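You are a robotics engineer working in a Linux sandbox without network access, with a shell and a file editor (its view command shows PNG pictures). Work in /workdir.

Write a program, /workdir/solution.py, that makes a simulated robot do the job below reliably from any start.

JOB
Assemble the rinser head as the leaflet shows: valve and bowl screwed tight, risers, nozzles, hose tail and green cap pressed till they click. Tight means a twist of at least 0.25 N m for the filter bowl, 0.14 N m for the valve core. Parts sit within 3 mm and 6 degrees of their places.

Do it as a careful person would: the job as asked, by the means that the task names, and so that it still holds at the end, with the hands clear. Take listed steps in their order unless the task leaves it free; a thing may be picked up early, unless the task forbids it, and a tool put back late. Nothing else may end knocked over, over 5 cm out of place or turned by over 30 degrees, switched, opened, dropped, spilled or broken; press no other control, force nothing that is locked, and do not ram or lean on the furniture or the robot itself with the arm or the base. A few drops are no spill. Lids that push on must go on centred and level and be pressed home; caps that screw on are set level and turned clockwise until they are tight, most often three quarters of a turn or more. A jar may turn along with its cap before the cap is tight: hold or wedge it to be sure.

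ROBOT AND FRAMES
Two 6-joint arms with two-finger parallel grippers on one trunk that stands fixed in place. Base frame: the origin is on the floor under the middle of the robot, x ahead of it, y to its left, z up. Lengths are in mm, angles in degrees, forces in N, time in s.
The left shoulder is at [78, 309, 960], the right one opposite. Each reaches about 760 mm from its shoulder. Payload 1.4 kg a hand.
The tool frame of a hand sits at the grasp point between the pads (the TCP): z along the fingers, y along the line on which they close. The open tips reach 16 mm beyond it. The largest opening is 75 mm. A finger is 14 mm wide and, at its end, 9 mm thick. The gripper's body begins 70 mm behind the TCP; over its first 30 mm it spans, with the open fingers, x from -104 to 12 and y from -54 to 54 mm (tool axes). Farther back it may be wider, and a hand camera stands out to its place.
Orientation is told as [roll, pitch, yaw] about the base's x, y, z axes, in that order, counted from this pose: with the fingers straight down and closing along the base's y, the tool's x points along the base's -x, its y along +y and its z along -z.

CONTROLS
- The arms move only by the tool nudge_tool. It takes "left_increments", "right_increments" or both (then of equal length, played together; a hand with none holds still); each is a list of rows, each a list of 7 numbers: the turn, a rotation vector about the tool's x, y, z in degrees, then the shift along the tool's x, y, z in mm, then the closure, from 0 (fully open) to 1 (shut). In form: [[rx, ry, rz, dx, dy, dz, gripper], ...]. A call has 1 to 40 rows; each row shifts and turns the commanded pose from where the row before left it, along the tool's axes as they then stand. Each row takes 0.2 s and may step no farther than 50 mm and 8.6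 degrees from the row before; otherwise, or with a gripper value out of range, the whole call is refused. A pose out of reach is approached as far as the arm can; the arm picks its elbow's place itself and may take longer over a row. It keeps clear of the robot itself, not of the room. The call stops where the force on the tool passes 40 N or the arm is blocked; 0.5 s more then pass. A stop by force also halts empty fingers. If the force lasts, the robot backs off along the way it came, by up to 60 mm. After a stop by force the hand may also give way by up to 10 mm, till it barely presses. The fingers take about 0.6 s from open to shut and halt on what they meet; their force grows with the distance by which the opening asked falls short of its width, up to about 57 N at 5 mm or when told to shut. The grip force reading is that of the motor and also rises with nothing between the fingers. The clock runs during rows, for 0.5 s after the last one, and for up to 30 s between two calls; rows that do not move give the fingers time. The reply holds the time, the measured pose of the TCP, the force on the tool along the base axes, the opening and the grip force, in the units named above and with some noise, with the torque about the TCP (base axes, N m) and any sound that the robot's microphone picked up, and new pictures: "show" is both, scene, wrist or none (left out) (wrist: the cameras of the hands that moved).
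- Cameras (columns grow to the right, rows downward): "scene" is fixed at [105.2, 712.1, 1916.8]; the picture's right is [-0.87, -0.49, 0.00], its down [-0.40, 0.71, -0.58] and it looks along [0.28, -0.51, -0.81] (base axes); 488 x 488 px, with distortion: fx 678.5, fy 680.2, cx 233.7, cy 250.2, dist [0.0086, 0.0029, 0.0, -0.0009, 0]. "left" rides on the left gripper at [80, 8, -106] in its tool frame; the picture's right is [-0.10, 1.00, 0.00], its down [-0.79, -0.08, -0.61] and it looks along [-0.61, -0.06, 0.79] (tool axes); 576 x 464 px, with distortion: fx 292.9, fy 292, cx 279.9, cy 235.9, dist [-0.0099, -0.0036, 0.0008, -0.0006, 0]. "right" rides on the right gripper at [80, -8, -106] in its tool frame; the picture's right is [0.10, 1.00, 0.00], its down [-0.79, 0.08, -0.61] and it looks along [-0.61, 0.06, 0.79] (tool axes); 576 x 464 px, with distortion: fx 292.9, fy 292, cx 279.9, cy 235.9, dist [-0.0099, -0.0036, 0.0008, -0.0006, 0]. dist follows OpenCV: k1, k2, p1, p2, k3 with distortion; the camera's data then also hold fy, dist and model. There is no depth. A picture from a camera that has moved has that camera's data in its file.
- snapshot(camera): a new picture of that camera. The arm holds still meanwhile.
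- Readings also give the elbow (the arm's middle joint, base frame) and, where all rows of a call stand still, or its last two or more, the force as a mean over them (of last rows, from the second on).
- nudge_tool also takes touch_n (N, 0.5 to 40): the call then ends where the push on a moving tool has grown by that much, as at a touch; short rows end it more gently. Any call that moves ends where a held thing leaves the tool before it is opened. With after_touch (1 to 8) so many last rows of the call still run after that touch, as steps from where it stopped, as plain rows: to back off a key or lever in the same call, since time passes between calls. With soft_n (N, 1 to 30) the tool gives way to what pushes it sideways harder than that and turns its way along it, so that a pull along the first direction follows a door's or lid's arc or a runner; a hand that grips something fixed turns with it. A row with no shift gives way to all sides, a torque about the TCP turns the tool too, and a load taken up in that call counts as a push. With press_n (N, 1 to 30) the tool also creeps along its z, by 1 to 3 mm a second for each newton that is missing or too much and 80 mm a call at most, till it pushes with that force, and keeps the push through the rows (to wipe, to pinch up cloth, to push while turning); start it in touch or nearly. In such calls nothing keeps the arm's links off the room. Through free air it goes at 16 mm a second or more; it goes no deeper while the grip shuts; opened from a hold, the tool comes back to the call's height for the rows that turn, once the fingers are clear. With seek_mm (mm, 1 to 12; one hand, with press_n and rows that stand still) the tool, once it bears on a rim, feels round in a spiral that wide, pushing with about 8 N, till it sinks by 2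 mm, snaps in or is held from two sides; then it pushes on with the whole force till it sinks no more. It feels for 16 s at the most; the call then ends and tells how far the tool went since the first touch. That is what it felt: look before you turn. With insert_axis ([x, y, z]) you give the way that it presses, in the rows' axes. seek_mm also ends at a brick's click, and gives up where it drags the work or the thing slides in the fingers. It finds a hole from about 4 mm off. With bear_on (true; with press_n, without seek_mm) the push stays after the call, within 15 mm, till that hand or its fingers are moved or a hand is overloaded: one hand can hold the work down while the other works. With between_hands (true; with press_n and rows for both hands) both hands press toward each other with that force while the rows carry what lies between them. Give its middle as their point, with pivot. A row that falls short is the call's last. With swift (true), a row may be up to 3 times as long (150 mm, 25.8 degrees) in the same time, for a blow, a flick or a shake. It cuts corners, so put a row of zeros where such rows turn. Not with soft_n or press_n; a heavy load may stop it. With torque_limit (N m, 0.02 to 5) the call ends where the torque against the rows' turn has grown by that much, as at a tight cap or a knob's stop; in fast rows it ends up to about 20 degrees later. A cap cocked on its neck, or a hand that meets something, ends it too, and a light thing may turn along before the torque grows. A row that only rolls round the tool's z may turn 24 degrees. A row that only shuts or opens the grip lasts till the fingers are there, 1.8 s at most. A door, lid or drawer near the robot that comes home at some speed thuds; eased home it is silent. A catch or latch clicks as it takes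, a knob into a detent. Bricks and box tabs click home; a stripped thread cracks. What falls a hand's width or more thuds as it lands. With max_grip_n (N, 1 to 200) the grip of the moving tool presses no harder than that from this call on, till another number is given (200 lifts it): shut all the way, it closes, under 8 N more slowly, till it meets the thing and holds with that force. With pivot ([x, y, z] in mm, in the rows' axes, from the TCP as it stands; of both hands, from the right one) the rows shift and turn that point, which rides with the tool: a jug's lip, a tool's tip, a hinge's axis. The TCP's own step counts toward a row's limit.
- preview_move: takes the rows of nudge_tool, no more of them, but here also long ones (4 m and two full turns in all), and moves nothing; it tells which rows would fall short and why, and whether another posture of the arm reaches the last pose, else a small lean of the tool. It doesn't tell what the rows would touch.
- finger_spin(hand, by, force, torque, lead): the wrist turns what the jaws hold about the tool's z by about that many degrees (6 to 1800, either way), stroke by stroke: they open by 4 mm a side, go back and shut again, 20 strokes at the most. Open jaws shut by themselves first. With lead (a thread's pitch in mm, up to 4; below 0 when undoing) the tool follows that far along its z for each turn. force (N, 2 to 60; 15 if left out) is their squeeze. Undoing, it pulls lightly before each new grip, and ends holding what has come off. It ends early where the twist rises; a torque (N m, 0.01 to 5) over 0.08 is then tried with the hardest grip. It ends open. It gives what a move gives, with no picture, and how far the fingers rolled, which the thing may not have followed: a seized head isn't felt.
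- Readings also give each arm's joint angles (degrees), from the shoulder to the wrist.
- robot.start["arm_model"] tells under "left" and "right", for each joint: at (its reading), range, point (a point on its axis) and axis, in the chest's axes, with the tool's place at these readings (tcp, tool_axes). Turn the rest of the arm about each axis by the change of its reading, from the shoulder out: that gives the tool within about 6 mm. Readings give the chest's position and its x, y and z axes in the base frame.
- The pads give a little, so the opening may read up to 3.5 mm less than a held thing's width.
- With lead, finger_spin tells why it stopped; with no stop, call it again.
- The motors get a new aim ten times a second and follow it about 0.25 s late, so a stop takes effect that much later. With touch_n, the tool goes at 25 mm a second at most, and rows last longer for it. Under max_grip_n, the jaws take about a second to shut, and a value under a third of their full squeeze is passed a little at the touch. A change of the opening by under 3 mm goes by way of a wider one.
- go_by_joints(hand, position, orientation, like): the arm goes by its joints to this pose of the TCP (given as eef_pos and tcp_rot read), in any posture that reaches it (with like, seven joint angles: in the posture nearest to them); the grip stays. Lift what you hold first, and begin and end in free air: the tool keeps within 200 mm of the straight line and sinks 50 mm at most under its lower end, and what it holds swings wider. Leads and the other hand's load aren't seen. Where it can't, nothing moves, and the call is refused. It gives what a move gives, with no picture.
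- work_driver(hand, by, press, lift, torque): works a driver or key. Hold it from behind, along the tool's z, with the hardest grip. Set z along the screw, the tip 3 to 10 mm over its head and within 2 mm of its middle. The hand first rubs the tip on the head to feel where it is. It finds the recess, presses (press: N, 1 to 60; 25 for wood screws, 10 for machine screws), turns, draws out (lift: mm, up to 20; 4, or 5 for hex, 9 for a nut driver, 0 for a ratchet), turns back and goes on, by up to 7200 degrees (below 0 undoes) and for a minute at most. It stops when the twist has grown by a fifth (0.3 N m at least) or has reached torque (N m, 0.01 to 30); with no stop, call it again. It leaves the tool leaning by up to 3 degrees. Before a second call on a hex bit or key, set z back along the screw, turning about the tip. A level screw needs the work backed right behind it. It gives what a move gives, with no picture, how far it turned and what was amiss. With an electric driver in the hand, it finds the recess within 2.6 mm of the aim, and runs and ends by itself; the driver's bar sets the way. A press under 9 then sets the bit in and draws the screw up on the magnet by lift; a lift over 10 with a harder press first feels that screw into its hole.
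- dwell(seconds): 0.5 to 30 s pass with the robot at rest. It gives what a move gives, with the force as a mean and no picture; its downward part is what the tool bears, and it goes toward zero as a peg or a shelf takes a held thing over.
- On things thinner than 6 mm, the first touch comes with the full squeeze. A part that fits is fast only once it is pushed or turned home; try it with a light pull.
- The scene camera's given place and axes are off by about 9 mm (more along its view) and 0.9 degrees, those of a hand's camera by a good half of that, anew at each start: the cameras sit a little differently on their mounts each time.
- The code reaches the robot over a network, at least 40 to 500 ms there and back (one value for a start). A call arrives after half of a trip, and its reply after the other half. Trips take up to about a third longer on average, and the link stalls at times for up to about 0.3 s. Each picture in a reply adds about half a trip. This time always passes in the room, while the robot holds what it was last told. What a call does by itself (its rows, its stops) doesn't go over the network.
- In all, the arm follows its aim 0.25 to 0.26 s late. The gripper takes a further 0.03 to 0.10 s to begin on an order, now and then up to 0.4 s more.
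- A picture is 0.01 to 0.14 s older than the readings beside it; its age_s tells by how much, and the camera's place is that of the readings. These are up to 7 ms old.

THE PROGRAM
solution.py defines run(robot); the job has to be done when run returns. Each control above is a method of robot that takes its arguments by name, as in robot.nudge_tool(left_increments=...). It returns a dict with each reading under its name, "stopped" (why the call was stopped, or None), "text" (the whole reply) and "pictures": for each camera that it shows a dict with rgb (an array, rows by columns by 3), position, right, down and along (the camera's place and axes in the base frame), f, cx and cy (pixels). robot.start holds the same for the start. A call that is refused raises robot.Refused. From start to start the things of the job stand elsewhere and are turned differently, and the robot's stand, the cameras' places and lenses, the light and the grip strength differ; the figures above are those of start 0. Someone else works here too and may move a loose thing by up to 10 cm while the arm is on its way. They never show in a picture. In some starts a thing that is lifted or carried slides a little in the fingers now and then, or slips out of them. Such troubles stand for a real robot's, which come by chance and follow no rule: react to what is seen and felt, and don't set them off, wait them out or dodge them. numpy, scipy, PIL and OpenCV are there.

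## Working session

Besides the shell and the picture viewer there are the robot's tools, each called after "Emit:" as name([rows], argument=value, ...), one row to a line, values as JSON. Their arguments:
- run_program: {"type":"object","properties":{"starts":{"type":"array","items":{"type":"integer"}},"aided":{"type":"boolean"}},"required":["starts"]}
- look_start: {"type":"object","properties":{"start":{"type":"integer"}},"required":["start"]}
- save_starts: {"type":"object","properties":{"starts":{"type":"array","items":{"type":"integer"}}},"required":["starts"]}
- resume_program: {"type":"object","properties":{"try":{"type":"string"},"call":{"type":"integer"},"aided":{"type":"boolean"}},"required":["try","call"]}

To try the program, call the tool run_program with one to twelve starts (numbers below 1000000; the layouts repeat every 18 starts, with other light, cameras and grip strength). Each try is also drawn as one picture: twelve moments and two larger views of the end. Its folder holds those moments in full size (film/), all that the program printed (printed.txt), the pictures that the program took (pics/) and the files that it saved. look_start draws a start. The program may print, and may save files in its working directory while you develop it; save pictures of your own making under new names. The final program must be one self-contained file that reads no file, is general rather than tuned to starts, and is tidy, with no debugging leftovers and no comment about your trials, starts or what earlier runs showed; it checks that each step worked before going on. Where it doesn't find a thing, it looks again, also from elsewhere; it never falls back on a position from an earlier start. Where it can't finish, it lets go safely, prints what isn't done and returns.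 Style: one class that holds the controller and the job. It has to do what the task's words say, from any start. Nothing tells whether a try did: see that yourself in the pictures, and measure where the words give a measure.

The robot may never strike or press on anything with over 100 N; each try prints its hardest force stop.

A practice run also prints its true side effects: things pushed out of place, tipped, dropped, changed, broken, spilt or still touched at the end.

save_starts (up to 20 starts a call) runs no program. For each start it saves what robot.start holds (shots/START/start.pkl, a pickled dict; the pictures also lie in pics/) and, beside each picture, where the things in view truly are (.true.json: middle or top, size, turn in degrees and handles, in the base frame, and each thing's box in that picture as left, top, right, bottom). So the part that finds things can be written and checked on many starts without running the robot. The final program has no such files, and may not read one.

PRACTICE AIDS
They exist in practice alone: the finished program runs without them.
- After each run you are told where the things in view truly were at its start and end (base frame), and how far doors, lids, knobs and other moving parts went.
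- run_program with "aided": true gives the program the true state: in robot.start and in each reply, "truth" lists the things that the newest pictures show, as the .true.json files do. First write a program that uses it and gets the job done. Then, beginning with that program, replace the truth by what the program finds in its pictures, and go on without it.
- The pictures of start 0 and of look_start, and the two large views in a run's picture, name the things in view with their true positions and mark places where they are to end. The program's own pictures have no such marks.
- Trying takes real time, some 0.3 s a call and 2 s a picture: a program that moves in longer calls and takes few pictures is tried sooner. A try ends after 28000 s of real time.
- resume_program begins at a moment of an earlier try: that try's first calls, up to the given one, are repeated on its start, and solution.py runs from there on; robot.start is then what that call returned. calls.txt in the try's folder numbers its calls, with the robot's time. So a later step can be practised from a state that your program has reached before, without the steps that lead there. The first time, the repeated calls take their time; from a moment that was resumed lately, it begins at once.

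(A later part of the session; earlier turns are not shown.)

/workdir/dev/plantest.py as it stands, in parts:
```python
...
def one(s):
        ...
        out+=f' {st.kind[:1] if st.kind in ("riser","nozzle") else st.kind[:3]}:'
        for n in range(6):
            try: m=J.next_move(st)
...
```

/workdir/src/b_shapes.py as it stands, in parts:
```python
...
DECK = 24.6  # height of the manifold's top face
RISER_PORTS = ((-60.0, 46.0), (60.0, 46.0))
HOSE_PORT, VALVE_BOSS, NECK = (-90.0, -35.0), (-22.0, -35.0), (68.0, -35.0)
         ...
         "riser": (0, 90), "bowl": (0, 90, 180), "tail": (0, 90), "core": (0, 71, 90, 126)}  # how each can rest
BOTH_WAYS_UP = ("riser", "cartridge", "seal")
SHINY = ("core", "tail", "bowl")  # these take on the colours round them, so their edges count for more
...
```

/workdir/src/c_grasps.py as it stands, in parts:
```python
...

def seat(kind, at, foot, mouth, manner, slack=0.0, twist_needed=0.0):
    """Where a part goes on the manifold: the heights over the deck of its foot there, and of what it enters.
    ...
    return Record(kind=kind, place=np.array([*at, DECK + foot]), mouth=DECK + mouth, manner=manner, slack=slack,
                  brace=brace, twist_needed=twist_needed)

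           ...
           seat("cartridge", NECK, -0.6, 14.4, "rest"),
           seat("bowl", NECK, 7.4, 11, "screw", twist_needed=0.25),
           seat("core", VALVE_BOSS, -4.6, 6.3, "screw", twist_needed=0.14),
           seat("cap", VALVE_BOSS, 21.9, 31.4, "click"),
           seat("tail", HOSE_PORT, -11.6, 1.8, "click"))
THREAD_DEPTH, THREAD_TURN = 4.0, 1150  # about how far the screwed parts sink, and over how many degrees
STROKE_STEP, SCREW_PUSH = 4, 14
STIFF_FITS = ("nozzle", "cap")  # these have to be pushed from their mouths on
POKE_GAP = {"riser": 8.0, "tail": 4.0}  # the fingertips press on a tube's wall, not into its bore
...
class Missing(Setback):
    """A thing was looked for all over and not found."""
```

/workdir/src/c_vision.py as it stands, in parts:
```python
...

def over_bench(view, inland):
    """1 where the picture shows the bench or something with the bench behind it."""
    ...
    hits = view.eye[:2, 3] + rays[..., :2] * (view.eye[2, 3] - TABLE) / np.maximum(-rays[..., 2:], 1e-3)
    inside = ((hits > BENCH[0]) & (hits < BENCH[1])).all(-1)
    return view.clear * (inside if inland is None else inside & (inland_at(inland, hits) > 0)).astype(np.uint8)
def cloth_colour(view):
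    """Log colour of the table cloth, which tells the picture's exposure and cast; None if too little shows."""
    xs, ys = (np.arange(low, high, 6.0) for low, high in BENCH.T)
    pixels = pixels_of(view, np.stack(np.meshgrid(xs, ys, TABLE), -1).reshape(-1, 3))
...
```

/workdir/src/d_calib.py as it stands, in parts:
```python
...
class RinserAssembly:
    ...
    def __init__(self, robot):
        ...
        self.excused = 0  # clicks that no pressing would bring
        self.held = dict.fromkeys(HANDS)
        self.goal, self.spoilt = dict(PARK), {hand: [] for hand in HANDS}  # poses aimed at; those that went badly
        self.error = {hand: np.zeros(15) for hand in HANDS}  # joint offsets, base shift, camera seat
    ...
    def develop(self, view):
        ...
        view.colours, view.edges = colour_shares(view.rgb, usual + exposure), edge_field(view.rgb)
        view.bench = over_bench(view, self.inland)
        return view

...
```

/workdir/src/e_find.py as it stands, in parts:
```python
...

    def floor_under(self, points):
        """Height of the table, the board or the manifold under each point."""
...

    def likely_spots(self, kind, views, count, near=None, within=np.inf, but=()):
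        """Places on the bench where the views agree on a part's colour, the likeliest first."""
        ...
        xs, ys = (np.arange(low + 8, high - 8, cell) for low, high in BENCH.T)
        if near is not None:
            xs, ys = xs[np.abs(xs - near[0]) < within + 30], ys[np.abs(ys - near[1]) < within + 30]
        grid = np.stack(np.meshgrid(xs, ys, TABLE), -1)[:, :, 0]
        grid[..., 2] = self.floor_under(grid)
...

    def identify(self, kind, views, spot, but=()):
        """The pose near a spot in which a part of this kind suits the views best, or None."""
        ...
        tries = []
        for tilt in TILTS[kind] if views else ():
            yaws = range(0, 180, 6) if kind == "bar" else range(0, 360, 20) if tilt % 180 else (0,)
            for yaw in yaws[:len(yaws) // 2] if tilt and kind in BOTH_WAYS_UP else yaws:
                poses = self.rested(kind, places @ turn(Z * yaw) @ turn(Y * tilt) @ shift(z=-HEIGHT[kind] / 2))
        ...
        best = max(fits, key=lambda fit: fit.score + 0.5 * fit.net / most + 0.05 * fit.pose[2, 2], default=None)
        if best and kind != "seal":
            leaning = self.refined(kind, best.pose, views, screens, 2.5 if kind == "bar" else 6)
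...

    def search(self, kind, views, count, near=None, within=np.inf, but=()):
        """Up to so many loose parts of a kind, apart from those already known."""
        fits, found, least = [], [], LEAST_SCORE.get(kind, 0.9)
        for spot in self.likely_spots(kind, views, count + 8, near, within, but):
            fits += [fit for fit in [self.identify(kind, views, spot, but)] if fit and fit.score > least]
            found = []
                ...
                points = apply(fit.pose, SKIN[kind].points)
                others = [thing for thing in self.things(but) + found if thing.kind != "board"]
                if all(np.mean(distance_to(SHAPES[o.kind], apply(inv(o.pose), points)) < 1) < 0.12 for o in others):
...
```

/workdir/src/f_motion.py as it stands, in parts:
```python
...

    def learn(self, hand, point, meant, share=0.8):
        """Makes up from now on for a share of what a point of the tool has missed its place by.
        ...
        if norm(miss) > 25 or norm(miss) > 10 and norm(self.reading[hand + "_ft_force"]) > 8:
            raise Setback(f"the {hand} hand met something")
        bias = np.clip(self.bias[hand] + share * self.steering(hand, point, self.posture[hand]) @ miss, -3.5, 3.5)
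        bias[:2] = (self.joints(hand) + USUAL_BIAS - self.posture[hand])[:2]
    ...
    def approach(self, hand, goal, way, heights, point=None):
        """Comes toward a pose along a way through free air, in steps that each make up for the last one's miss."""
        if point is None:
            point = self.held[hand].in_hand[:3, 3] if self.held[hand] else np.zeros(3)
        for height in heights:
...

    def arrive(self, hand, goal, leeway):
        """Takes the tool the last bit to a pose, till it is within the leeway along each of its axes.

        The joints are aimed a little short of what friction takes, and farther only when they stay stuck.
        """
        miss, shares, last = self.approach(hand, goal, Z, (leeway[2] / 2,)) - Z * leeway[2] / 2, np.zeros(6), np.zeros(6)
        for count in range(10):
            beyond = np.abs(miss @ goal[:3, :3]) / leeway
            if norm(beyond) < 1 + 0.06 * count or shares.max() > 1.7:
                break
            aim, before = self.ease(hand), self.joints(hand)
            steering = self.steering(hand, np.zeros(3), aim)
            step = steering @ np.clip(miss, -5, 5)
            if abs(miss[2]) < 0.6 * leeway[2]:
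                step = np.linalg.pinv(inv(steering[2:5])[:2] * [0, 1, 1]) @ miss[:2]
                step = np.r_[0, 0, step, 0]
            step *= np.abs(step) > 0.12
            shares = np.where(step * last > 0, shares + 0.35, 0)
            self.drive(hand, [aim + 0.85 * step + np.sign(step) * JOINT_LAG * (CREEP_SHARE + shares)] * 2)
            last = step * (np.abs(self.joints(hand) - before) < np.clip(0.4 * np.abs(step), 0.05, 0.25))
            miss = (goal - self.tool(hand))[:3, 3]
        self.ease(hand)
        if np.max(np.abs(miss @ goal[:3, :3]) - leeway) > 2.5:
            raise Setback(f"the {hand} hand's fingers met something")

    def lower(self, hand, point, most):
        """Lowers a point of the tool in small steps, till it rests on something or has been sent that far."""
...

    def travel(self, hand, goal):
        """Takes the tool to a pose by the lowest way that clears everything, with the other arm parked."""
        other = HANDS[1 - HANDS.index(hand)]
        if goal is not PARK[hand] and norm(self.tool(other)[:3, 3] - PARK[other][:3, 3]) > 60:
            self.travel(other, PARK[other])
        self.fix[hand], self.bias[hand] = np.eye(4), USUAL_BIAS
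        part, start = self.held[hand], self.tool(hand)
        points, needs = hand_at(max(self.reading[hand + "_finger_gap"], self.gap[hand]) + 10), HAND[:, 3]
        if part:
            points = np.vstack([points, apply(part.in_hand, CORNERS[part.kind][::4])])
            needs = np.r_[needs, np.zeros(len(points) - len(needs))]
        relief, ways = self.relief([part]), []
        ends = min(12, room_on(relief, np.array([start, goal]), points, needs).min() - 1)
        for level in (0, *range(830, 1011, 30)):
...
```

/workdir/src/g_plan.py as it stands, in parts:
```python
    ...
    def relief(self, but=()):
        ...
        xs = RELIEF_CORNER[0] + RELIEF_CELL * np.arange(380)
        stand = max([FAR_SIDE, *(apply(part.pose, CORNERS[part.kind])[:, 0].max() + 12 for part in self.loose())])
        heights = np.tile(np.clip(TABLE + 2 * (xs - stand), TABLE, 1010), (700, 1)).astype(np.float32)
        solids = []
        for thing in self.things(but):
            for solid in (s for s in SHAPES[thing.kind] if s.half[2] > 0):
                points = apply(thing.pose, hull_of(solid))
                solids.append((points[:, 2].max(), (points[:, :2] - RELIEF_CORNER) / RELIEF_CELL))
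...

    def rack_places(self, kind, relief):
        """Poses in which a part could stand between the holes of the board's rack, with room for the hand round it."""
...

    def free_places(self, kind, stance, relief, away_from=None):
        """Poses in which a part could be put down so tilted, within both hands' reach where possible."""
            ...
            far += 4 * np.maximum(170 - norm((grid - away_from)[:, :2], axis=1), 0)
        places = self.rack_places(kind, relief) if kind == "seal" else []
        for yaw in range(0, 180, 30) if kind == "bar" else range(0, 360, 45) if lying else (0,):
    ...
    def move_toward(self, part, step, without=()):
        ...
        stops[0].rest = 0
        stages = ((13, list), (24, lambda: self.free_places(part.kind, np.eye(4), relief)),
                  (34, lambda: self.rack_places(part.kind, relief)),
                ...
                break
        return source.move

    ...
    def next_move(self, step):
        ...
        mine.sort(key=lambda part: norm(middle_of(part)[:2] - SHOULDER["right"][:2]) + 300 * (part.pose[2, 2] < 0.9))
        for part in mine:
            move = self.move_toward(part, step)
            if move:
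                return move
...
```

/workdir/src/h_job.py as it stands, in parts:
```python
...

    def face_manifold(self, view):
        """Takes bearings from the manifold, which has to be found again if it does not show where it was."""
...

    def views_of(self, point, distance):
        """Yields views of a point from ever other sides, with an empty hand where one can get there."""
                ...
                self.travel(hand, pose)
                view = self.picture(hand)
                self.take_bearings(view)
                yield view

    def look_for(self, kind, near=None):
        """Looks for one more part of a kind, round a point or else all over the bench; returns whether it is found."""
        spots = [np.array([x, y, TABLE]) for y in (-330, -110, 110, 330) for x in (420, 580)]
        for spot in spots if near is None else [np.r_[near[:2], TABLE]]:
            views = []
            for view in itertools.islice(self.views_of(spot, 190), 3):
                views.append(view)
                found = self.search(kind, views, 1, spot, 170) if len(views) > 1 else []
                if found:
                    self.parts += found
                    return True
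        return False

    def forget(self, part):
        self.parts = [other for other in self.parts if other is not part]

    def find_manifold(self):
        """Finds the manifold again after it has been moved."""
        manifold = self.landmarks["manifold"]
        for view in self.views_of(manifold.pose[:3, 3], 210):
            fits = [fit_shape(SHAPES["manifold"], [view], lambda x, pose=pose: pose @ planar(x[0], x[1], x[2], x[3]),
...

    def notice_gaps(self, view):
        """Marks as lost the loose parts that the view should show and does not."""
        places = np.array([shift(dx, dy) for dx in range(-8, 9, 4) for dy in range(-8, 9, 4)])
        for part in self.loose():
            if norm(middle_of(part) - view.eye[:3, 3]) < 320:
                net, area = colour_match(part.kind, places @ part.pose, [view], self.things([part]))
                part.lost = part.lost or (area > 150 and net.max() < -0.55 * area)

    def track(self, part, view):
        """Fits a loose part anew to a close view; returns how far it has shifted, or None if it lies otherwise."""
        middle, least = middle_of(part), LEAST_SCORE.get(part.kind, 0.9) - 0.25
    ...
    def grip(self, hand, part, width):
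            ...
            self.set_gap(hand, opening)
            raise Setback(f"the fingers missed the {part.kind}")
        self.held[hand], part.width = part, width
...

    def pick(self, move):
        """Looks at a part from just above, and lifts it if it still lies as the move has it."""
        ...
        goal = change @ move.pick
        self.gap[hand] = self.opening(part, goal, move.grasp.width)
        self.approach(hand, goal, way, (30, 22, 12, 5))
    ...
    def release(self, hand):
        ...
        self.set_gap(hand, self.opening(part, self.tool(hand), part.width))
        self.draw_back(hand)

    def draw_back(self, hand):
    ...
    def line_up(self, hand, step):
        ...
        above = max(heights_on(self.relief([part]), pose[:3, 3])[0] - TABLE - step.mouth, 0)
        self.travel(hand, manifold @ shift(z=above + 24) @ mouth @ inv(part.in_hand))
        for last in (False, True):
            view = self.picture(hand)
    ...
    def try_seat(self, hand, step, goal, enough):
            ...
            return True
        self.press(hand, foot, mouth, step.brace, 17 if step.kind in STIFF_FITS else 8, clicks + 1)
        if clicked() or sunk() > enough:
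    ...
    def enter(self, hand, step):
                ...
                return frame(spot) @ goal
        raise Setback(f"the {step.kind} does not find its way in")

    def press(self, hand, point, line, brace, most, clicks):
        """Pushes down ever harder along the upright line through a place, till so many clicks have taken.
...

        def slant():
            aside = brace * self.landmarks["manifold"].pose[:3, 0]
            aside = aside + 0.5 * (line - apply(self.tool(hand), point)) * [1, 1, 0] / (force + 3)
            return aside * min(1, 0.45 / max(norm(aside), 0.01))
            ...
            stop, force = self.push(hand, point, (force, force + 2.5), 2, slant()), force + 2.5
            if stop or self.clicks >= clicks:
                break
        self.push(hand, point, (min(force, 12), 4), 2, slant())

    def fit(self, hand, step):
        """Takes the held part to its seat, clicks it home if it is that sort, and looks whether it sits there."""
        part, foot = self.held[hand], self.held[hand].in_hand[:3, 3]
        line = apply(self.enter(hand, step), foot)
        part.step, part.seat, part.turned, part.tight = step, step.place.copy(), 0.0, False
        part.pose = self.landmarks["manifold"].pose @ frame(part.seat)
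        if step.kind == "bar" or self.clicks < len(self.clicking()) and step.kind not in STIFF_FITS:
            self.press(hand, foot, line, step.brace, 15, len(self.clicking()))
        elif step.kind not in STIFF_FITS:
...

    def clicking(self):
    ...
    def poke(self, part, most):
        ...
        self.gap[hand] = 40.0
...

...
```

```bash
cd /workdir; export OMP_NUM_THREADS=1 OPENBLAS_NUM_THREADS=1; time timeout 560 python3 dev/plantest.py 10 15 2 7 9 13 16 17; cat dev/fnd.py
```

```text
15 55s  r:L0,R-8 r:L-30,R-8 bar:R30/28>10 n:L0,R-23 n:L-45^,R0 n:(seal)L0^,(cap)L-30,L-18[41],L38>-53,R8 n:L-26>8,L38>-53,R8 sea:R-15 car:L-15,R-15 bow:L-17/10^,L-53>38,R8 cor:L-8,R0 cap:L-30,R0 tai:L-8,R0
2 27s  r:L0,R-15 r:L0[41],L-38>53^,R15 bar:L-21/21>0,L-30^,R-10 n:R15 n:R0 n:R0 n:L8,R0 sea:L8 car:L8 bow:L-38,R0 cor:L-19>0[44],L-39/10>53^,R-23 cap:R-23 tai:L-30,R-23
7 24s  r:R15 r:L-15,R15>-75^,R8 bar:L-30,R-7/7 n:R8 n:R-23 n:L0,R8 n:R-45^,R0 sea:R0 car:R-38,R0 bow:R1^,R30>-60,R-8 cor:R0 cap:L-30,R0 tai:R0
9 19s  r:L-30,R0 r:L30>-60,R0 bar:L0,R0 n:L-8,R0 n:L0,R0 n:L-8,R0 n:L-30,R0 sea:L-8^,R8 car:L-30,R-8 bow:L-23,R0 cor:R-15 cap:L0,R-15 tai:L-30,R8
13 14s  r:L8 r:L-38,R8 bar:L0^,R-12/7 n:L8 n:L0,R-23 n:L-23 n:L-15,R-8 sea:L0^,R-15 car:R-45,R0 bow:L-30,R-15 cor:L-30,R-8 cap:R-8 tai:L-23
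16 15s  r:L-23,R0 r:L-23,R0 bar:L-21/7,R12/7 n:R0 n:R15 n:R-30,R0 n:L0,R0 sea:L-8^,R0 car:R-8 bow:L-38,R8 cor:R-30,R0 cap:L-45,R0 tai:L-23,R-8
17 16s  r:R15 r:L-38,R0 bar:L0^,R-12/7 n:R-23 n:R-8 n:L-8,R0 n:L0,R0 sea:L0^,R0 car:L-31/10>60^,R0 bow:L-30,R0 cor:L-23,R-8 cap:R8 tai:R-23
exec(open('/workdir/dev/boot.py').read())
def cache(s):
    J,V,T=pickle.load(open(f'/workdir/cache/{s}.pkl','rb'))
    for v in V:
        e=v.eye; J.develop(v); v.eye=e; v.bench=over_bench(v,J.inland)
    return J,V,T
def tcentre(p):
    P=apply(p.pose,CORNERS[p.kind]); return (P.min(0)+P.max(0))/2
def report(J,T):
    out=''; sc=[]; err=[]
    for t in T:
        if t['kind'] in LANDMARKS: continue
        c=[p for p in J.parts if p.kind==t['kind'] and norm(middle_of(p)-t['centre'])<12]
        if not c: out+=f" MISS {t['kind']} {t['centre']} {t['tilt']};"; continue
        p=c[0]; p.ok=1; e=middle_of(p)-t['centre']; tilt=angle_between(p.pose[:3,2],Z); d=abs(tilt-t['tilt']); sc.append((round(float(p.score),2),p.kind)); err.append(norm(e))
        if p.kind in('riser','cartridge'): d=min(d,abs(180-tilt-t['tilt']))
        if norm(e)>3.5 or d>4: out+=f" {p.kind} e={e.round(1)} tilt {tilt:.0f}/{t['tilt']} sc {p.score:.2f};"
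    for p in J.parts:
        if not hasattr(p,'ok'): out+=f" FALSE {p.kind} {middle_of(p).round()} {p.score:.2f};"
    return f"med {np.median(err):.1f} low {sorted(sc)[:2]}"+out
def one(s):
    J,V,T=cache(s); t=time.time(); S=[v for v in V if v.tag=='survey']; extra=[]
    for k,n in PARTS.items():
        f=J.search(k,S,n); J.parts+=f[:n]; extra+=[(k,middle_of(p).round().tolist(),round(float(p.score),2)) for p in f[n:]]
    print(s,f'{time.time()-t:.0f}s',report(J,T),extra or '',flush=True)
if __name__=='__main__': pmap(one,[int(a) for a in sys.argv[1:]] or range(18))multiprocessing.pool.RemoteTraceback: 
"""
Traceback (most recent call last):
  File "/workdir/dev/plantest.py", line 16, in one
    try: m=J.next_move(st)
           ~~~~~~~~~~~^^^^
  File "/tmp/rinser_4404.py", line 1648, in next_move
    raise Setback(f"no grasp reaches the {step.kind}")
Setback: no grasp reaches the cartridge

During handling of the above exception, another exception occurred:

Traceback (most recent call last):
  File "/workdir/dev/plantest.py", line 17, in one
    except Setback: out+='FAIL'; m=Record(part=[p for p in J.loose() if p.kind==st.kind][0]); break
                                               ~~~~~~~~~~~~~~~~~~~~~~~~~~~~~~~~~~~~~~~~~^^^
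IndexError: list index out of range
"""

The above exception was the direct cause of the following exception:

Traceback (most recent call last):
  File "/workdir/dev/plantest.py", line 22, in <module>
    if __name__=='__main__': pmap(one,[int(a) for a in sys.argv[1:]] or range(18))
                             ~~~~^^^^^^^^^^^^^^^^^^^^^^^^^^^^^^^^^^^^^^^^^^^^^^^^^
  File "<string>", line 31, in pmap
IndexError: list index out of range

real	2m29.541s
user	4m20.668s
sys	0m13.458s
```

```bash
cd /workdir; export OMP_NUM_THREADS=1 OPENBLAS_NUM_THREADS=1; python3 - <<'E'
exec(open('/workdir/dev/boot.py').read())
J,V,T=pickle.load(open('/workdir/cache/10.pkl','rb'))
for t in T: print(t['kind'],t['centre'],t['tilt'],t['yaw'])
E
ls runs | grep start10$; ls shots | head -30
```

```text
manifold [522.0, -254.0, 760.0] 0 55.0
seal [490.0, 90.0, 759.0] 0 -90.0
cartridge [468.0, 290.0, 755.0] 90 -177.0
bar [588.0, 252.0, 761.0] 5 -93.0
bowl [643.0, -87.0, 764.0] 91 15.0
tail [446.0, 175.0, 772.0] 0 57.0
core [418.0, -75.0, 760.0] 0 52.0
cap [537.0, 249.0, 750.0] 0 -90.0
riser [632.0, 240.0, 770.0] 0 158.0
riser [523.0, 326.0, 770.0] 0 119.0
nozzle [494.0, 181.0, 762.0] 0 -169.0
nozzle [638.0, -28.0, 753.0] 180 -106.0
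nozzle [629.0, 12.0, 753.0] 0 -11.0
nozzle [615.0, 113.0, 753.0] 0 -136.0
board [490.0, 90.0, 753.0] 0 -90.0
003_start10
004_start10
007_start10
0
1
10
11
12
13
14
15
16
17
2
3
4
5
6
7
8
9
```

Emit:
look_start(start=10)

```text
time_s: 0.0
left_eef_pos: [264.2, 464.3, 963.4]
left_tcp_rot: [0.8, -0.1, 0.2]
left_ft_force: [0.1, 0.8, 0.7]
left_wrist_torque: [-0.05, -0.01, 0.04]
left_finger_gap: 75.1
left_finger_force: 0.1
left_joint angles: [-33.2, 5.3, 0.0, 102.8, 71.5, 90.6, -33.0]
left_elbow: [96.5, 323.8, 1222.3]
right_eef_pos: [261.6, -460.5, 1001.7]
right_tcp_rot: [-0.8, 0.1, -0.2]
right_ft_force: [0.7, 0.0, -0.1]
right_wrist_torque: [-0.03, 0.0, 0.01]
right_finger_gap: 75.0
right_finger_force: 0.1
right_joint angles: [-32.7, 4.5, 0.0, 95.0, 80.2, 90.8, -32.6]
right_elbow: [94.4, -322.2, 1223.0]
chest position: [0.1, -0.0, 960.1]
chest axes: [[1.0, -0.0002, 0.0], [0.0002, 1.0, 0.0], [0.0, 0.0, 1.0]]
pictures: runs/028_start10/pics/000_scene.png, runs/028_start10/pics/000_right.png, runs/028_start10/pics/000_left.png
```

```bash
cd /workdir; export OMP_NUM_THREADS=1 OPENBLAS_NUM_THREADS=1; sed -i 's/for n in range(6)/for n in range(10)/' dev/plantest.py; (timeout 560 python3 dev/plantest.py 10 > /tmp/p10.txt 2>&1 &) ; cat > /tmp/e2.py <<'E'
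exec(open('/workdir/dev/ed.py').read())
sub('e_find','''        if near is not None:
            xs, ys = xs[np.abs(xs - near[0]) < within + 30], ys[np.abs(ys - near[1]) < within + 30]
''','''        if near is None:
            xs = xs[xs < FAR_SIDE]
        else:
            xs, ys = xs[np.abs(xs - near[0]) < within + 30], ys[np.abs(ys - near[1]) < within + 30]
''')
E
sleep 3; python3 /tmp/e2.py; time timeout 570 python3 dev/fnd.py 4 8 9 13 16 5 11 14; cat /tmp/p10.txt
```

```text
8 49s med 2.5 low [(1.02, 'core'), (1.03, 'cartridge')] 
4 68s med 1.6 low [(0.87, 'core'), (1.23, 'bowl')] 
9 58s med 1.2 low [(0.92, 'core'), (1.13, 'riser')] MISS cartridge [638.0, 120.0, 770.0] 0; 
13 51s med 1.5 low [(1.05, 'core'), (1.19, 'bowl')] 
16 42s med 2.7 low [(0.8, 'core'), (1.3, 'cartridge')] cartridge e=[-2.7  0.6 -2.5] tilt 0/0 sc 1.30; cap e=[-3.7  0.8  0.9] tilt 0/0 sc 1.69; 
5 61s med 0.8 low [(0.76, 'core'), (1.03, 'bowl')] bowl e=[ 4.9  0.1 -4. ] tilt 8/12 sc 1.03; 
11 36s med 1.1 low [(1.02, 'core'), (1.22, 'tail')] 
14 73s med 1.2 low [(0.59, 'core'), (1.21, 'bowl')] 
10 198s  r:L-15,R0 r:L-30,R0 bar:L-9/7^,R-7/7 n:L-8,R0 n:L-38,R0 n:L-30,R0 n:(any)L-45^,(any)L-15^,(seal)L0^,(tail)L-15,(cap)L-30,(cartridge)L0^,L38>-53[92],L0[46],L31/10>-60^,R0 sea:R0 car:R-10^,L-45^,R8 bow:R-38/10^[48],L-53>38,R8 cor:R-8 cap:R-15 tai:R0
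real	5m24.472s
user	6m52.055s
sys	0m4.915s
```

```bash
cd /workdir; export OMP_NUM_THREADS=1 OPENBLAS_NUM_THREADS=1; cat > /tmp/e3.py <<'E'
exec(open('/workdir/dev/ed.py').read())
# far side
sub('c_vision','def over_bench(view, inland):','def over_bench(view, inland, far=FAR_SIDE):')
sub('c_vision','(hits < BENCH[1])).all(-1)','(hits < (far, BENCH[1, 1]))).all(-1)')
sub('d_calib','''        view.bench = over_bench(view, self.inland)
        return view''','''        view.bench = over_bench(view, self.inland, FAR_SIDE + 3 * (self.far_side() - FAR_SIDE))
        return view''')
sub('e_find','''    def floor_under(self''','''    def far_side(self):
        """How far ahead the bench is known to be clear of the leaflet's stand."""
        return max([FAR_SIDE, *(apply(part.pose, CORNERS[part.kind])[:, 0].max() + 12 for part in self.loose())])

    def floor_under(self''')
sub('g_plan','''        stand = max([FAR_SIDE, *(apply(part.pose, CORNERS[part.kind])[:, 0].max() + 12 for part in self.loose())])
''','')
sub('g_plan','(xs - stand)','(xs - self.far_side())')
sub('c_vision','''    xs, ys = (np.arange(low, high, 6.0) for low, high in BENCH.T)''','''    xs, ys = np.arange(BENCH[0, 0], FAR_SIDE, 6.0), np.arange(*BENCH[:, 1], 6.0)''')
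# rack
between('g_plan','    def rack_places','    def free_places','''    def rack_places(self, kind, stance, relief):
        """Poses in which a part could stand so between the holes of the board's rack, where the hand has more room."""
        if "board" not in self.landmarks or kind in ("bar", "bowl") or abs(stance[2, 2]) < 0.99:
            return []
        stance = turn(X * 180 * (stance[2, 2] < 0))
        places = [self.rested(kind, self.landmarks["board"].pose @ shift(x, -78) @ stance) for x in (-100, -50, 50, 100)]
        return [pose for pose in places if heights_on(relief, apply(pose, CORNERS[kind]))[:, 2].max() < RACK_TOP + 1]

''')
sub('g_plan','self.rack_places(kind, relief) if kind','self.rack_places(kind, stance, relief) if kind')
sub('b_shapes','''RISER_PORTS = ''','''RACK_TOP = TABLE + 25.6
RISER_PORTS = ''')
between('g_plan','        stages = ((13','        return source.move','''        stages = [(self.free_places, np.eye(4), 13), (self.rack_places, np.eye(4), 24),
                  (self.free_places, turn(Y * 90), 34), *[(self.rack_places, part.pose, 45)] * (part.pose[2, 2] < 0)]
        self.link(part, grasps, source, stops)
        for places, stance, enough in stages[:1] if part.kind in ("bar", "seal") else stages:
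            if source.rest > enough:
                stops += [self.stop_at(grasps, spins_of(part.kind, pose), relief)
                          for pose in places(part.kind, stance, relief)]
                for start in [*stops[1:] * 3, source]:
                    self.link(part, grasps, start, stops)
''')
sub('g_plan','* (part.pose[2, 2] < 0)]','* int(part.pose[2, 2] < 0)]')
# odd tilts
sub('e_find','def identify(self, kind, views, spot, but=()):','def identify(self, kind, views, spot, but=(), tilts=None):')
sub('e_find','for tilt in TILTS[kind] if views else ():','for tilt in (tilts or TILTS[kind]) if views else ():')
sub('e_find','''        if best and kind != "seal":''','''        if best and (tilts or kind != "seal"):''')
sub('e_find','''def search(self, kind, views, count, near=None, within=np.inf, but=()):''','''def search(self, kind, views, count, near=None, within=np.inf, tilts=None):''')
sub('e_find','''count + 8, near, within, but):
            fits += [fit for fit in [self.identify(kind, views, spot, but)]''','''count + (3 if tilts else 8), near, within):
            fits += [fit for fit in [self.identify(kind, views, spot, (), tilts)]''')
sub('e_find','''self.things(but) + found if''','''self.things() + found if''')
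sub('e_find','''def likely_spots(self, kind, views, count, near=None, within=np.inf, but=()):''','''def likely_spots(self, kind, views, count, near, within):''')
sub('e_find','''            for thing in self.things(but):
                if thing.kind != "board":
                    level''','''            for thing in self.things():
                if thing.kind != "board":
                    level''')
sub('e_find','''            for yaw in yaws[:len(yaws) // 2] if tilt and kind in BOTH_WAYS_UP else yaws:''','''            for yaw in yaws[:len(yaws) // 2] if tilt == 90 and kind in BOTH_WAYS_UP else yaws:''')
sub('b_shapes','''BOTH_WAYS_UP = ''','''PROPPED = {**dict.fromkeys(PARTS, (20, 45, 70, 110, 135, 160)), "bar": (-8, 8), "seal": (12, 25, 40, 60),
           "riser": (25, 55, 75), "cartridge": (25, 55, 75)}  # and how it may lean on something
BOTH_WAYS_UP = ''')
sub('e_find','''yaws = range(0, 180, 6) if kind == "bar"''','''yaws = range(0, 180, 6) if kind == "bar"''')

between('h_job','    def look_for(self','    def forget','''    def look_for(self, kind, near=None):
        """Looks for one more part of a kind, round a point or else all over the bench; returns whether it is found."""
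        spots = [np.array([x, y, TABLE]) for y in (-330, -110, 110, 330) for x in (420, 600)]
        for spot in spots if near is None else [np.r_[near[:2], TABLE]]:
            views, found = [], []
            for view in itertools.islice(self.views_of(spot, 190), 3):
                views.append(view)
                found = self.search(kind, views, 1, spot, 170) if len(views) > 1 else []
                if found:
                    break
            for view in views:
                view.bench = over_bench(view, self.inland, BENCH[1, 0] + 60)
            for tilts in (None, PROPPED[kind]):
                found = found or self.search(kind, views, 1, spot, 170, tilts)
            if found:
                self.parts += found
                return True
        return False

''')
between('h_job','    def notice_gaps','    def track','''    def notice_gaps(self, view):
        """Marks as lost the parts that the view should show and does not."""
        places = np.array([shift(dx, dy) for dx in range(-8, 9, 4) for dy in range(-8, 9, 4)])
        for part in self.parts:
            covered = part.seat is not None and part.kind in ("seal", "cartridge", "core")
            if norm(middle_of(part) - view.eye[:3, 3]) < 320 and not covered and part is not self.held[view.hand]:
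                net, area = colour_match(part.kind, places @ part.pose, [view], self.things([part]))
                part.lost = part.lost or (area > 150 and net.max() < -0.55 * area)

''')
between('h_job','    def pick(self','        self.gap[hand] = self.opening(part, goal','''    def lookout(self, hand, part, tool):
        """A pose over a grasp from which the camera sees the part steeply, and past whatever stands round it."""
        middle, relief, ways = middle_of(part), self.relief(), []
        points, screens = apply(part.pose, SKIN[part.kind].points[::4]), self.screens_near(middle, 80, [part])
        for ease, swing, rise in itertools.product((0, 12, 24, 36, 48), (0, -35, 35), (55, 80)):
            turned = frame(middle) @ turn(Z * swing) @ turn(tool[:3, 1] * ease) @ frame(-middle) @ tool
            pose = frame(self.way_back(turned) * rise) @ turned
            eye = pose @ self.mount(hand)
            if not ways or (joint_margin(self.motors_for(hand, pose)) > 1
                            and room_on(relief, pose[None], hand_at(self.gap[hand]), HAND[:, 3])[0] > 12):
                slant = max(angle_between(eye[:3, 3] - middle, Z) - 48, 0)
                hidden = screened(screens, points, Record(eye=eye)).mean()
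                ways.append((12 * hidden + (slant / 10) ** 2 + ease / 20 + abs(swing) / 18 + rise / 25, pose))
        return min(ways, key=lambda way: way[0])[1]

    def pick(self, move):
        """Looks at a part from just above, and lifts it if it still lies as the move has it."""
        hand, part, way = move.hand, move.part, self.way_back(move.pick)
        self.gap[hand], self.goal[hand] = min(move.grasp.width + 30, FULL_GAP), move.pick
        lookout = self.lookout(hand, part, move.pick)
        self.travel(hand, lookout)
        view = self.picture(hand)
        sure = self.take_bearings(view)
        change = self.track(part, view)
        if sure:
            self.notice_gaps(view)
        if part.lost:
            raise self.balked(hand, f"the {part.kind} does not show where it was")
        if change is None or any(other.lost for other in self.parts):
            return False
        goal = change @ move.pick
        if norm(lookout[:3, :3] - move.pick[:3, :3]) > 0.1:
            self.go(hand, frame(way * 45) @ goal)
''')
between('f_motion','    def travel(self','        part, start = self.held','''    def travel(self, hand, goal):
        """Takes the tool to a pose elsewhere, with the other arm parked."""
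        other = HANDS[1 - HANDS.index(hand)]
        if goal is not PARK[hand] and norm(self.tool(other)[:3, 3] - PARK[other][:3, 3]) > 60:
            self.travel(other, PARK[other])
        self.fix[hand] = np.eye(4)
        self.go(hand, goal)

    def go(self, hand, goal):
        """Takes the tool to a pose by the lowest way that clears everything."""
        self.bias[hand] = USUAL_BIAS
''')
sub('f_motion','''    def learn(self, hand''','''    def balked(self, hand, what):
        """Notes that the pose which a hand is making for has gone badly, so that plans avoid it; returns the setback."""
        self.spoilt[hand].append(self.goal[hand])
        return Setback(what)

    def learn(self, hand''')
sub('f_motion','''> 8:
            raise Setback(f"the {hand} hand met something")''','''> 8:
            raise self.balked(hand, f"the {hand} hand met something")''')
sub('f_motion''','''7)):
                raise Setback(f"the {hand} hand met something")''','''7)):
                raise self.balked(hand, f"the {hand} hand met something")''')
sub('f_motion','''        if point is None:
            point = self.held''','''        self.goal[hand] = goal
        if point is None:
            point = self.held''')
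between('f_motion','    def arrive(self','    def lower','''    def arrive(self, hand, goal, leeway):
        """Takes the tool the last bit to a pose, till it is within the leeway along each of its axes.

        The joints are aimed a little short of what friction takes, and farther only when they stay stuck.
        """
        miss = self.approach(hand, goal, Z, (leeway[2] / 2,)) - Z * leeway[2] / 2
        shares, stuck = np.zeros(6), np.zeros(6)
        for count in range(10):
            if norm(miss @ goal[:3, :3] / leeway) < 1 + 0.06 * count or shares.max() > 1.7:
                break
            aim, before = self.ease(hand), self.joints(hand)
            steering = self.steering(hand, np.zeros(3), aim)
            if abs(miss[2]) > 0.6 * leeway[2]:
                step = steering @ np.clip(miss, -5, 5)
            else:
                step = np.r_[0, 0, 0, np.linalg.pinv(inv(steering[2:5])[:2, 1:]) @ miss[:2], 0]
            step *= np.abs(step) > 0.12
            shares = np.where(step * stuck > 0, shares + 0.35, 0)
            self.drive(hand, [aim + 0.85 * step + np.sign(step) * JOINT_LAG * (CREEP_SHARE + shares)] * 2)
            stuck = step * (np.abs(self.joints(hand) - before) < np.clip(0.4 * np.abs(step), 0.05, 0.25))
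            miss = (goal - self.tool(hand))[:3, 3]
        self.ease(hand)
        if np.max(np.abs(miss @ goal[:3, :3]) - leeway) > 2.5:
            raise self.balked(hand, f"the {hand} hand's fingers met something")

''')
sub('h_job','''raise Setback(f"the fingers missed''','''raise self.balked(hand, f"the fingers missed''')
sub('h_job','''raise Setback(f"the {step.kind} does not find its way in")''','''raise self.balked(hand, f"the {step.kind} does not find its way in")''')
sub('h_job','''loads[ahead]):
                raise Setback(''','''loads[ahead]):
                raise self.balked(hand, ''')
# press floor
between('h_job','    def press(self','        def slant','''    def press(self, hand, point, end, brace, most, clicks):
        """Pushes a point of the tool down ever harder toward where it should end, till so many clicks have taken.

        It ends pushing lightly, since a pull undoes them.
        """
        force = 3

''')
sub('h_job','0.5 * (line - apply(self.tool(hand), point))','0.5 * (end - apply(self.tool(hand), point))')
sub('h_job','''            if stop or self.clicks >= clicks:
                break
''','''            if apply(self.tool(hand), point)[2] < end[2] - 9:
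                self.push(hand, point, (0, 0), 1)
                self.shaken = True
                raise self.balked(hand, "nothing bears the push")
            if stop or self.clicks >= clicks:
                break
''')
sub('h_job','self.press(hand, foot, mouth, step.brace, 17 if','self.press(hand, foot, mouth - Z * depth, step.brace, 17 if')
sub('h_job','''        line = apply(self.enter(hand, step), foot)
''','''        end = apply(self.enter(hand, step), foot) - Z * (step.mouth - step.place[2])
''')
sub('h_job','self.press(hand, foot, line, step.brace, 15','self.press(hand, foot, end, step.brace, 15')
sub('d_calib','''        self.held = dict.fromkeys(HANDS)
''','''        self.shaken = False  # whether what is built so far needs looking over
        self.held = dict.fromkeys(HANDS)
''')
sub('h_job','''        part.step, part.seat, part.turned, part.tight = step, step.place.copy(), 0.0, False
        part.pose = self.landmarks["manifold"].pose @ frame(part.seat)
''','''        self.take_as_fitted(part, step)
''')
sub('h_job','''    def fit(self, hand, step):''','''    def take_as_fitted(self, part, step):
        part.step, part.seat, part.turned, part.tight, part.stuck_at = step, step.place.copy(), 0.0, False, -np.inf
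        part.pose = self.landmarks["manifold"].pose @ frame(part.seat)
        return part

    def fit(self, hand, step):''')
between('h_job','        view = self.picture(hand)\n        self.take_bearings(view, ["manifold"])','    def clicking','''        view = self.picture(hand)
        if self.take_bearings(view, ["manifold"]):
            self.notice_gaps(view)
        clicked = step.manner == "click" and self.clicks >= len(self.clicking())
        part.lost = self.see_fitted(part, view) is None and not clicked

''')
between('h_job','    def secure(self','    # ------------------------------------------------------------ screwing','''    def secure(self):
        """Presses the parts that click, one after another, till all their clicks have taken."""
        parts = self.clicking()
        suspects = parts[:1] + sorted(parts[1:], key=lambda part: part.kind != "riser")
        for most, part in [*itertools.product((19,), suspects), *itertools.product((29,), suspects[:3])]:
            if self.clicks + self.excused < len(parts):
                self.poke(part, most)
        self.excused = max(len(parts) - self.clicks, 0)

''')
sub('h_job','''        self.face_manifold(self.picture(hand))
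        self.gap[hand] = gap
''','''        self.face_manifold(self.picture(hand), True)
        self.gap[hand] = gap
''')
between('h_job','    def face_manifold','    def views_of','''    def face_manifold(self, view, strictly=False):
        """Takes bearings from the manifold, which has to be found again if it does not show where it was."""
        if not self.take_bearings(view, ["manifold"]):
            self.landmarks["manifold"].lost = True
            raise self.balked(view.hand, "the manifold is not where it was")
        if strictly:
            self.notice_gaps(view)
            if any(part.lost for part in self.fitted()):
                raise Setback("a fitted part does not show")

''')
sub('h_job','''        self.gap[hand] = 40.0
''','''        self.gap[hand], self.goal[hand] = 40.0, tool
''')
sub('h_job','''        self.travel(hand, manifold @ shift(z=above + 24) @ mouth @ inv(part.in_hand))
''','''        self.goal[hand] = manifold @ mouth @ inv(part.in_hand)
        self.travel(hand, shift(z=above + 24) @ self.goal[hand])
''')
# strokes
sub('h_job','''            costs, tools = self.hold_costs(hand, grasps, poses, relief)
''','''            costs, tools = self.hold_costs(hand, grasps, poses, relief)
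            for grasp, cost, row in zip(grasps, costs, tools):
                free, points = np.isfinite(cost), hand_at(min(grasp.width + 20, FULL_GAP))[aloft]
                if free.any():
                    room = room_on(relief, shift(z=-THREAD_DEPTH) @ row[free], points, HAND[aloft, 3])
                    cost[free] += (np.maximum(10 - room, 0) / 2.5) ** 2
''')
sub('h_job','''        relief, ways = self.relief([part]), []
        grasps = [grasp''','''        relief, ways, aloft = self.relief([part]), [], HAND[:, 2] < -5
        grasps = [grasp''')
sub('h_job','''            for grasp, cost, row in zip(grasps, costs, tools):
                order = ''','''                order = ''')
sub('h_job','cost[k] < 9):','cost[k] < 12):')
between('h_job','        self.travel(hand, frame(way * 55) @ tools[0])','        self.draw_back(hand)\n        part.step, part.seat = None, None','''        self.goal[hand] = tools[0]
        self.travel(hand, frame(way * 55) @ tools[0])
        self.face_manifold(self.picture(hand))
        self.approach(hand, tools[0], way, (30, 20, 10, 4))
        start = part.seat[2]
        while part.turned < 1.8 * part.step.turn:
            lowered = shift(z=part.seat[2] - start) @ tools
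            self.arrive(hand, lowered[0], np.array([2.5, 2.5, 2.5]))
            self.grip(hand, part, grasp.width)
            tight = self.stroke(hand, lowered, strains)
            part.seat = part.step.place - Z * THREAD_DEPTH * min(part.turned / part.step.turn, 1)
            part.pose = manifold.pose @ frame(part.seat)
            self.push(hand, part.in_hand[:3, 3], (SCREW_PUSH / 2, 0), 2)
            if tight:
                self.release(hand)
                again, part.stuck_at = part.turned < part.stuck_at + 60, part.turned
                if part.turned < (0.5 if again else 0.85) * part.step.turn:
                    raise self.balked(hand, f"the {part.kind} jams before it is home")
                part.tight = True
                self.face_manifold(self.picture(hand), True)
                return
            self.held[hand] = None
            self.set_gap(hand, opening)
            self.follow(hand, self.motors_for(hand, lowered[::3][::-1]))
            self.restate_aim(hand)
''')
sub('h_job','part.turned > 0.7 * THREAD_TURN','part.turned > 0.75 * part.step.turn')
sub('c_grasps','slack=0.0, twist_needed=0.0):','slack=0.0, twist_needed=0.0, turn=0.0):')
sub('c_grasps','brace=brace, twist_needed=twist_needed)','brace=brace, twist_needed=twist_needed, turn=turn)')
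sub('c_grasps','twist_needed=0.25)','twist_needed=0.25, turn=1090)')
sub('c_grasps','twist_needed=0.14)','twist_needed=0.14, turn=1250)')
sub('c_grasps','''THREAD_DEPTH, THREAD_TURN = 4.0, 1150  # about how far the screwed parts sink, and over how many degrees''','''THREAD_DEPTH = 4.0  # about how far the screwed parts sink over their turn''')
between('h_job','    def tidy_up','    def take_stock','''    def look_over(self):
        """Looks at what is built from two sides, and marks as lost what does not show in its place."""
        manifold, self.shaken = self.landmarks["manifold"], False
        for view in itertools.islice(self.views_of(apply(manifold.pose, Z * 60), 150), 2):
            self.face_manifold(view)
            self.notice_gaps(view)

    def tidy_up(self):
        """Empties the hands, and finds again whatever is not where it was thought to be."""
        for hand in HANDS:
            part = self.held[hand]
            if part and part.seat is not None:
                self.release(hand)
            elif part:
                self.put(hand)
        if self.landmarks["manifold"].lost:
            self.find_manifold()
            self.landmarks["manifold"].lost = False
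        if self.shaken:
            self.look_over()
        for part in [part for part in self.parts if part.lost]:
            if part.seat is not None and self.inspect(part) is not None:
                part.lost = False
            else:
                self.forget(part)
                self.look_for(part.kind, middle_of(part))

    def part_for(self, step):
        return next((part for part in self.fitted() if part.step is step), None)

    def steps_left(self):
        return [step for step in LEAFLET
                if not self.part_for(step) or step.manner == "screw" and not self.part_for(step).tight]

    def advance(self, step):
        """Does the next thing that a step of the leaflet needs."""
        if self.part_for(step):
            self.tighten(self.part_for(step))
        elif any(part.kind == step.kind for part in self.loose()):
            move = self.next_move(step)
            if self.pick(move):
                if move.final:
                    self.fit(move.hand, step)
                else:
                    self.put(move.hand, move.place)
        else:
            part = self.take_as_fitted(Record(kind=step.kind, lost=False), step)
            if self.inspect(part) is not None:
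                self.parts.append(part)
            elif not self.look_for(step.kind):
                raise Missing(f"a {step.kind} is nowhere to be seen")

    def go_on(self):
        """Does the next thing that the job needs; returns whether there was any.

        Pressing an outer nozzle lifts the far riser out of its click, and the inner ones press it back.
        """
        self.tidy_up()
        steps = self.steps_left()
        if not steps or steps[0].kind != "nozzle":
            self.secure()
        if steps:
            self.shaken = self.checked = False
            self.advance(steps[0])
        elif not self.checked:
            self.shaken = self.checked = True
        else:
            return False
        return True

    def assemble(self):
        """Works through the leaflet, trying anew after each setback, till it is done or no more headway is made."""
        least_left, troubles = len(LEAFLET), []
        while True:
            try:
                troubles.append(Setback("it takes too many moves"))
                if not self.go_on():
                    return
            except Setback as setback:
                troubles[-1] = setback
            if len(self.steps_left()) < least_left:
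                least_left, troubles = len(self.steps_left()), []
            if len(troubles) > PATIENCE or sum(isinstance(trouble, Missing) for trouble in troubles) > 2:
                raise troubles[-1]

''')
between('h_job','    def work(self','def run(robot)','''    def work(self):
        """Does the job, and tells how far it got."""
        try:
            self.take_stock()
            self.assemble()
        except Setback as setback:
            print(f"Stopped: {setback}.")
        self.finish()
        if self.steps_left():
            print(f"Not done: {', '.join(step.kind for step in self.steps_left())}.")
        elif self.clicks < len(self.clicking()):
            print(f"Only {self.clicks} of {len(self.clicking())} parts were heard to click.")
        else:
            print("The rinser head is assembled.")


''')
sub('h_job','''            self.shaken = self.checked = False
''','''            self.checked = False
''')
sub('d_calib','''        self.shaken = False  # whether what is built so far needs looking over
''','''        self.shaken = self.checked = False  # whether what is built needs looking over; whether it has been, when done
''')
sub('h_job','''            self.parts += self.search(kind, views, count)
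''','''            self.parts += self.search(kind, views, count)
        self.sightings.clear()
''')
sub('c_grasps','STROKE_STEP, SCREW_PUSH = 4, 14','STROKE_STEP, SCREW_PUSH = 4, 14\nPATIENCE = 24  # moves and setbacks that one step may take')
sub('g_plan','''        raise Setback(f"no grasp reaches the {step.kind}")''','''        for part in mine:
            part.lost = True
        raise Missing(f"no grasp reaches the {step.kind}")''')
sub('c_grasps','"""A thing was looked for all over and not found."""','"""A thing, or a way to take it, was sought in every way and not found."""')
E
python3 /tmp/e3.py; python3 -c "
exec(open('/workdir/dev/boot.py').read())
T=tool_pose((0,0,0),0,30); R=turn(T[:3,1]*12)@T; print(np.degrees(np.arccos(-R[2,2])),R[2,0])"; time timeout 500 python3 dev/plantest.py 10 12
```

```text
17.999999999999986 -0.3090169943749474
10 37s  r:L-15,R0 r:L-30,R0 bar:L-9/7^,R-7/7 n:L-8,R0 n:L-38,R0 n:L-30,R0 n:R-45^[108],L45[94],R-8[62],L-15[50],L-45^,R0 sea:L0^,R0 car:L-30>60^,R8 bow:R-38/10^,L-46/10,R8 cor:R-8 cap:L-15,R-8 tai:L-8,R0
12 55s  r:R-23 r:L0,R8 bar:L-33/14>-30^,R-10 n:R23 n:L0,R0 n:L0,R8 n:(any)L0,(cartridge)L-15,L14/8>-23,L-45^,R0 sea:L15 car:L-15,R0 bow:L-15,R0 cor:L0,R-23 cap:L0,R-23 tai:L0[56],R-38>53^[45],R-30
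real	0m56.794s
user	1m26.290s
sys	0m4.274s
```

```bash
cd /workdir; cat > dev/lint.py <<'E'
import ast,sys,glob,dis,builtins,re,types
src=open(sys.argv[1]).read() if len(sys.argv)>1 else ''.join(open(f).read() for f in sorted(glob.glob('/workdir/src/[a-z]_*.py')))
G={}; code=compile(src,'x','exec'); exec(code,G); used=set()
def walk(c):
    for i in dis.get_instructions(c):
        if i.opname in('LOAD_GLOBAL','LOAD_NAME'):
            used.add(i.argval)
            if i.opname=='LOAD_GLOBAL' and i.argval not in G and not hasattr(builtins,i.argval): print('undefined',i.argval,c.co_name)
    for k in c.co_consts:
        if isinstance(k,types.CodeType): walk(k)
walk(code); print('unused globals',[n for n in G if n not in used and n not in('run','__builtins__','__doc__')])
T=ast.parse(src); A=[n for n in ast.walk(T) if isinstance(n,ast.Attribute) and isinstance(n.value,ast.Name) and n.value.id=='self']
st={n.attr for n in A if isinstance(n.ctx,ast.Store)}|set(vars(G['RinserAssembly'])); ld={n.attr for n in A if isinstance(n.ctx,ast.Load)}
print('undefined attrs',ld-st,'unused',{a for a in st-ld if a[0]!='_'})
for f in ast.walk(T):
    if isinstance(f,ast.FunctionDef):
        N=[n for n in ast.walk(f) if isinstance(n,ast.Name)]; u=({n.id for n in N if isinstance(n.ctx,ast.Store)}|{a.arg for a in f.args.args})-{n.id for n in N if isinstance(n.ctx,ast.Load)}-{'_','self'}
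        if u: print('unused local',f.name,u)
import inspect
for n in ast.walk(T):
    if isinstance(n,ast.Call) and not any(isinstance(a,ast.Starred) for a in n.args) and all(k.arg for k in n.keywords):
        f=n.func; fn=G.get(f.id) if isinstance(f,ast.Name) else getattr(G['RinserAssembly'],f.attr,None) if isinstance(f,ast.Attribute) and isinstance(f.value,ast.Name) and f.value.id=='self' else None
        if isinstance(fn,types.FunctionType) and fn.__code__.co_filename=='x':
            try: inspect.signature(fn).bind(*[0]*(len(n.args)+isinstance(f,ast.Attribute)),**{k.arg:0 for k in n.keywords})
            except TypeError as e: print('bad call',fn.__name__,n.lineno,e)
print('long',[(i+1,len(l)) for i,l in enumerate(src.split('\n')) if len(l)>120],'lines',src.count('\n'))
E
python3 dev/lint.py; python3 dev/mock.py 2>&1 | tail -3
```

```text
unused globals []
undefined attrs set() unused {'work'}
long [(219, 122), (294, 122), (552, 122), (852, 121), (1221, 122), (1355, 121), (1392, 121), (1470, 131), (1472, 124), (1568, 121)] lines 2318

cpu 0 rss 107
```

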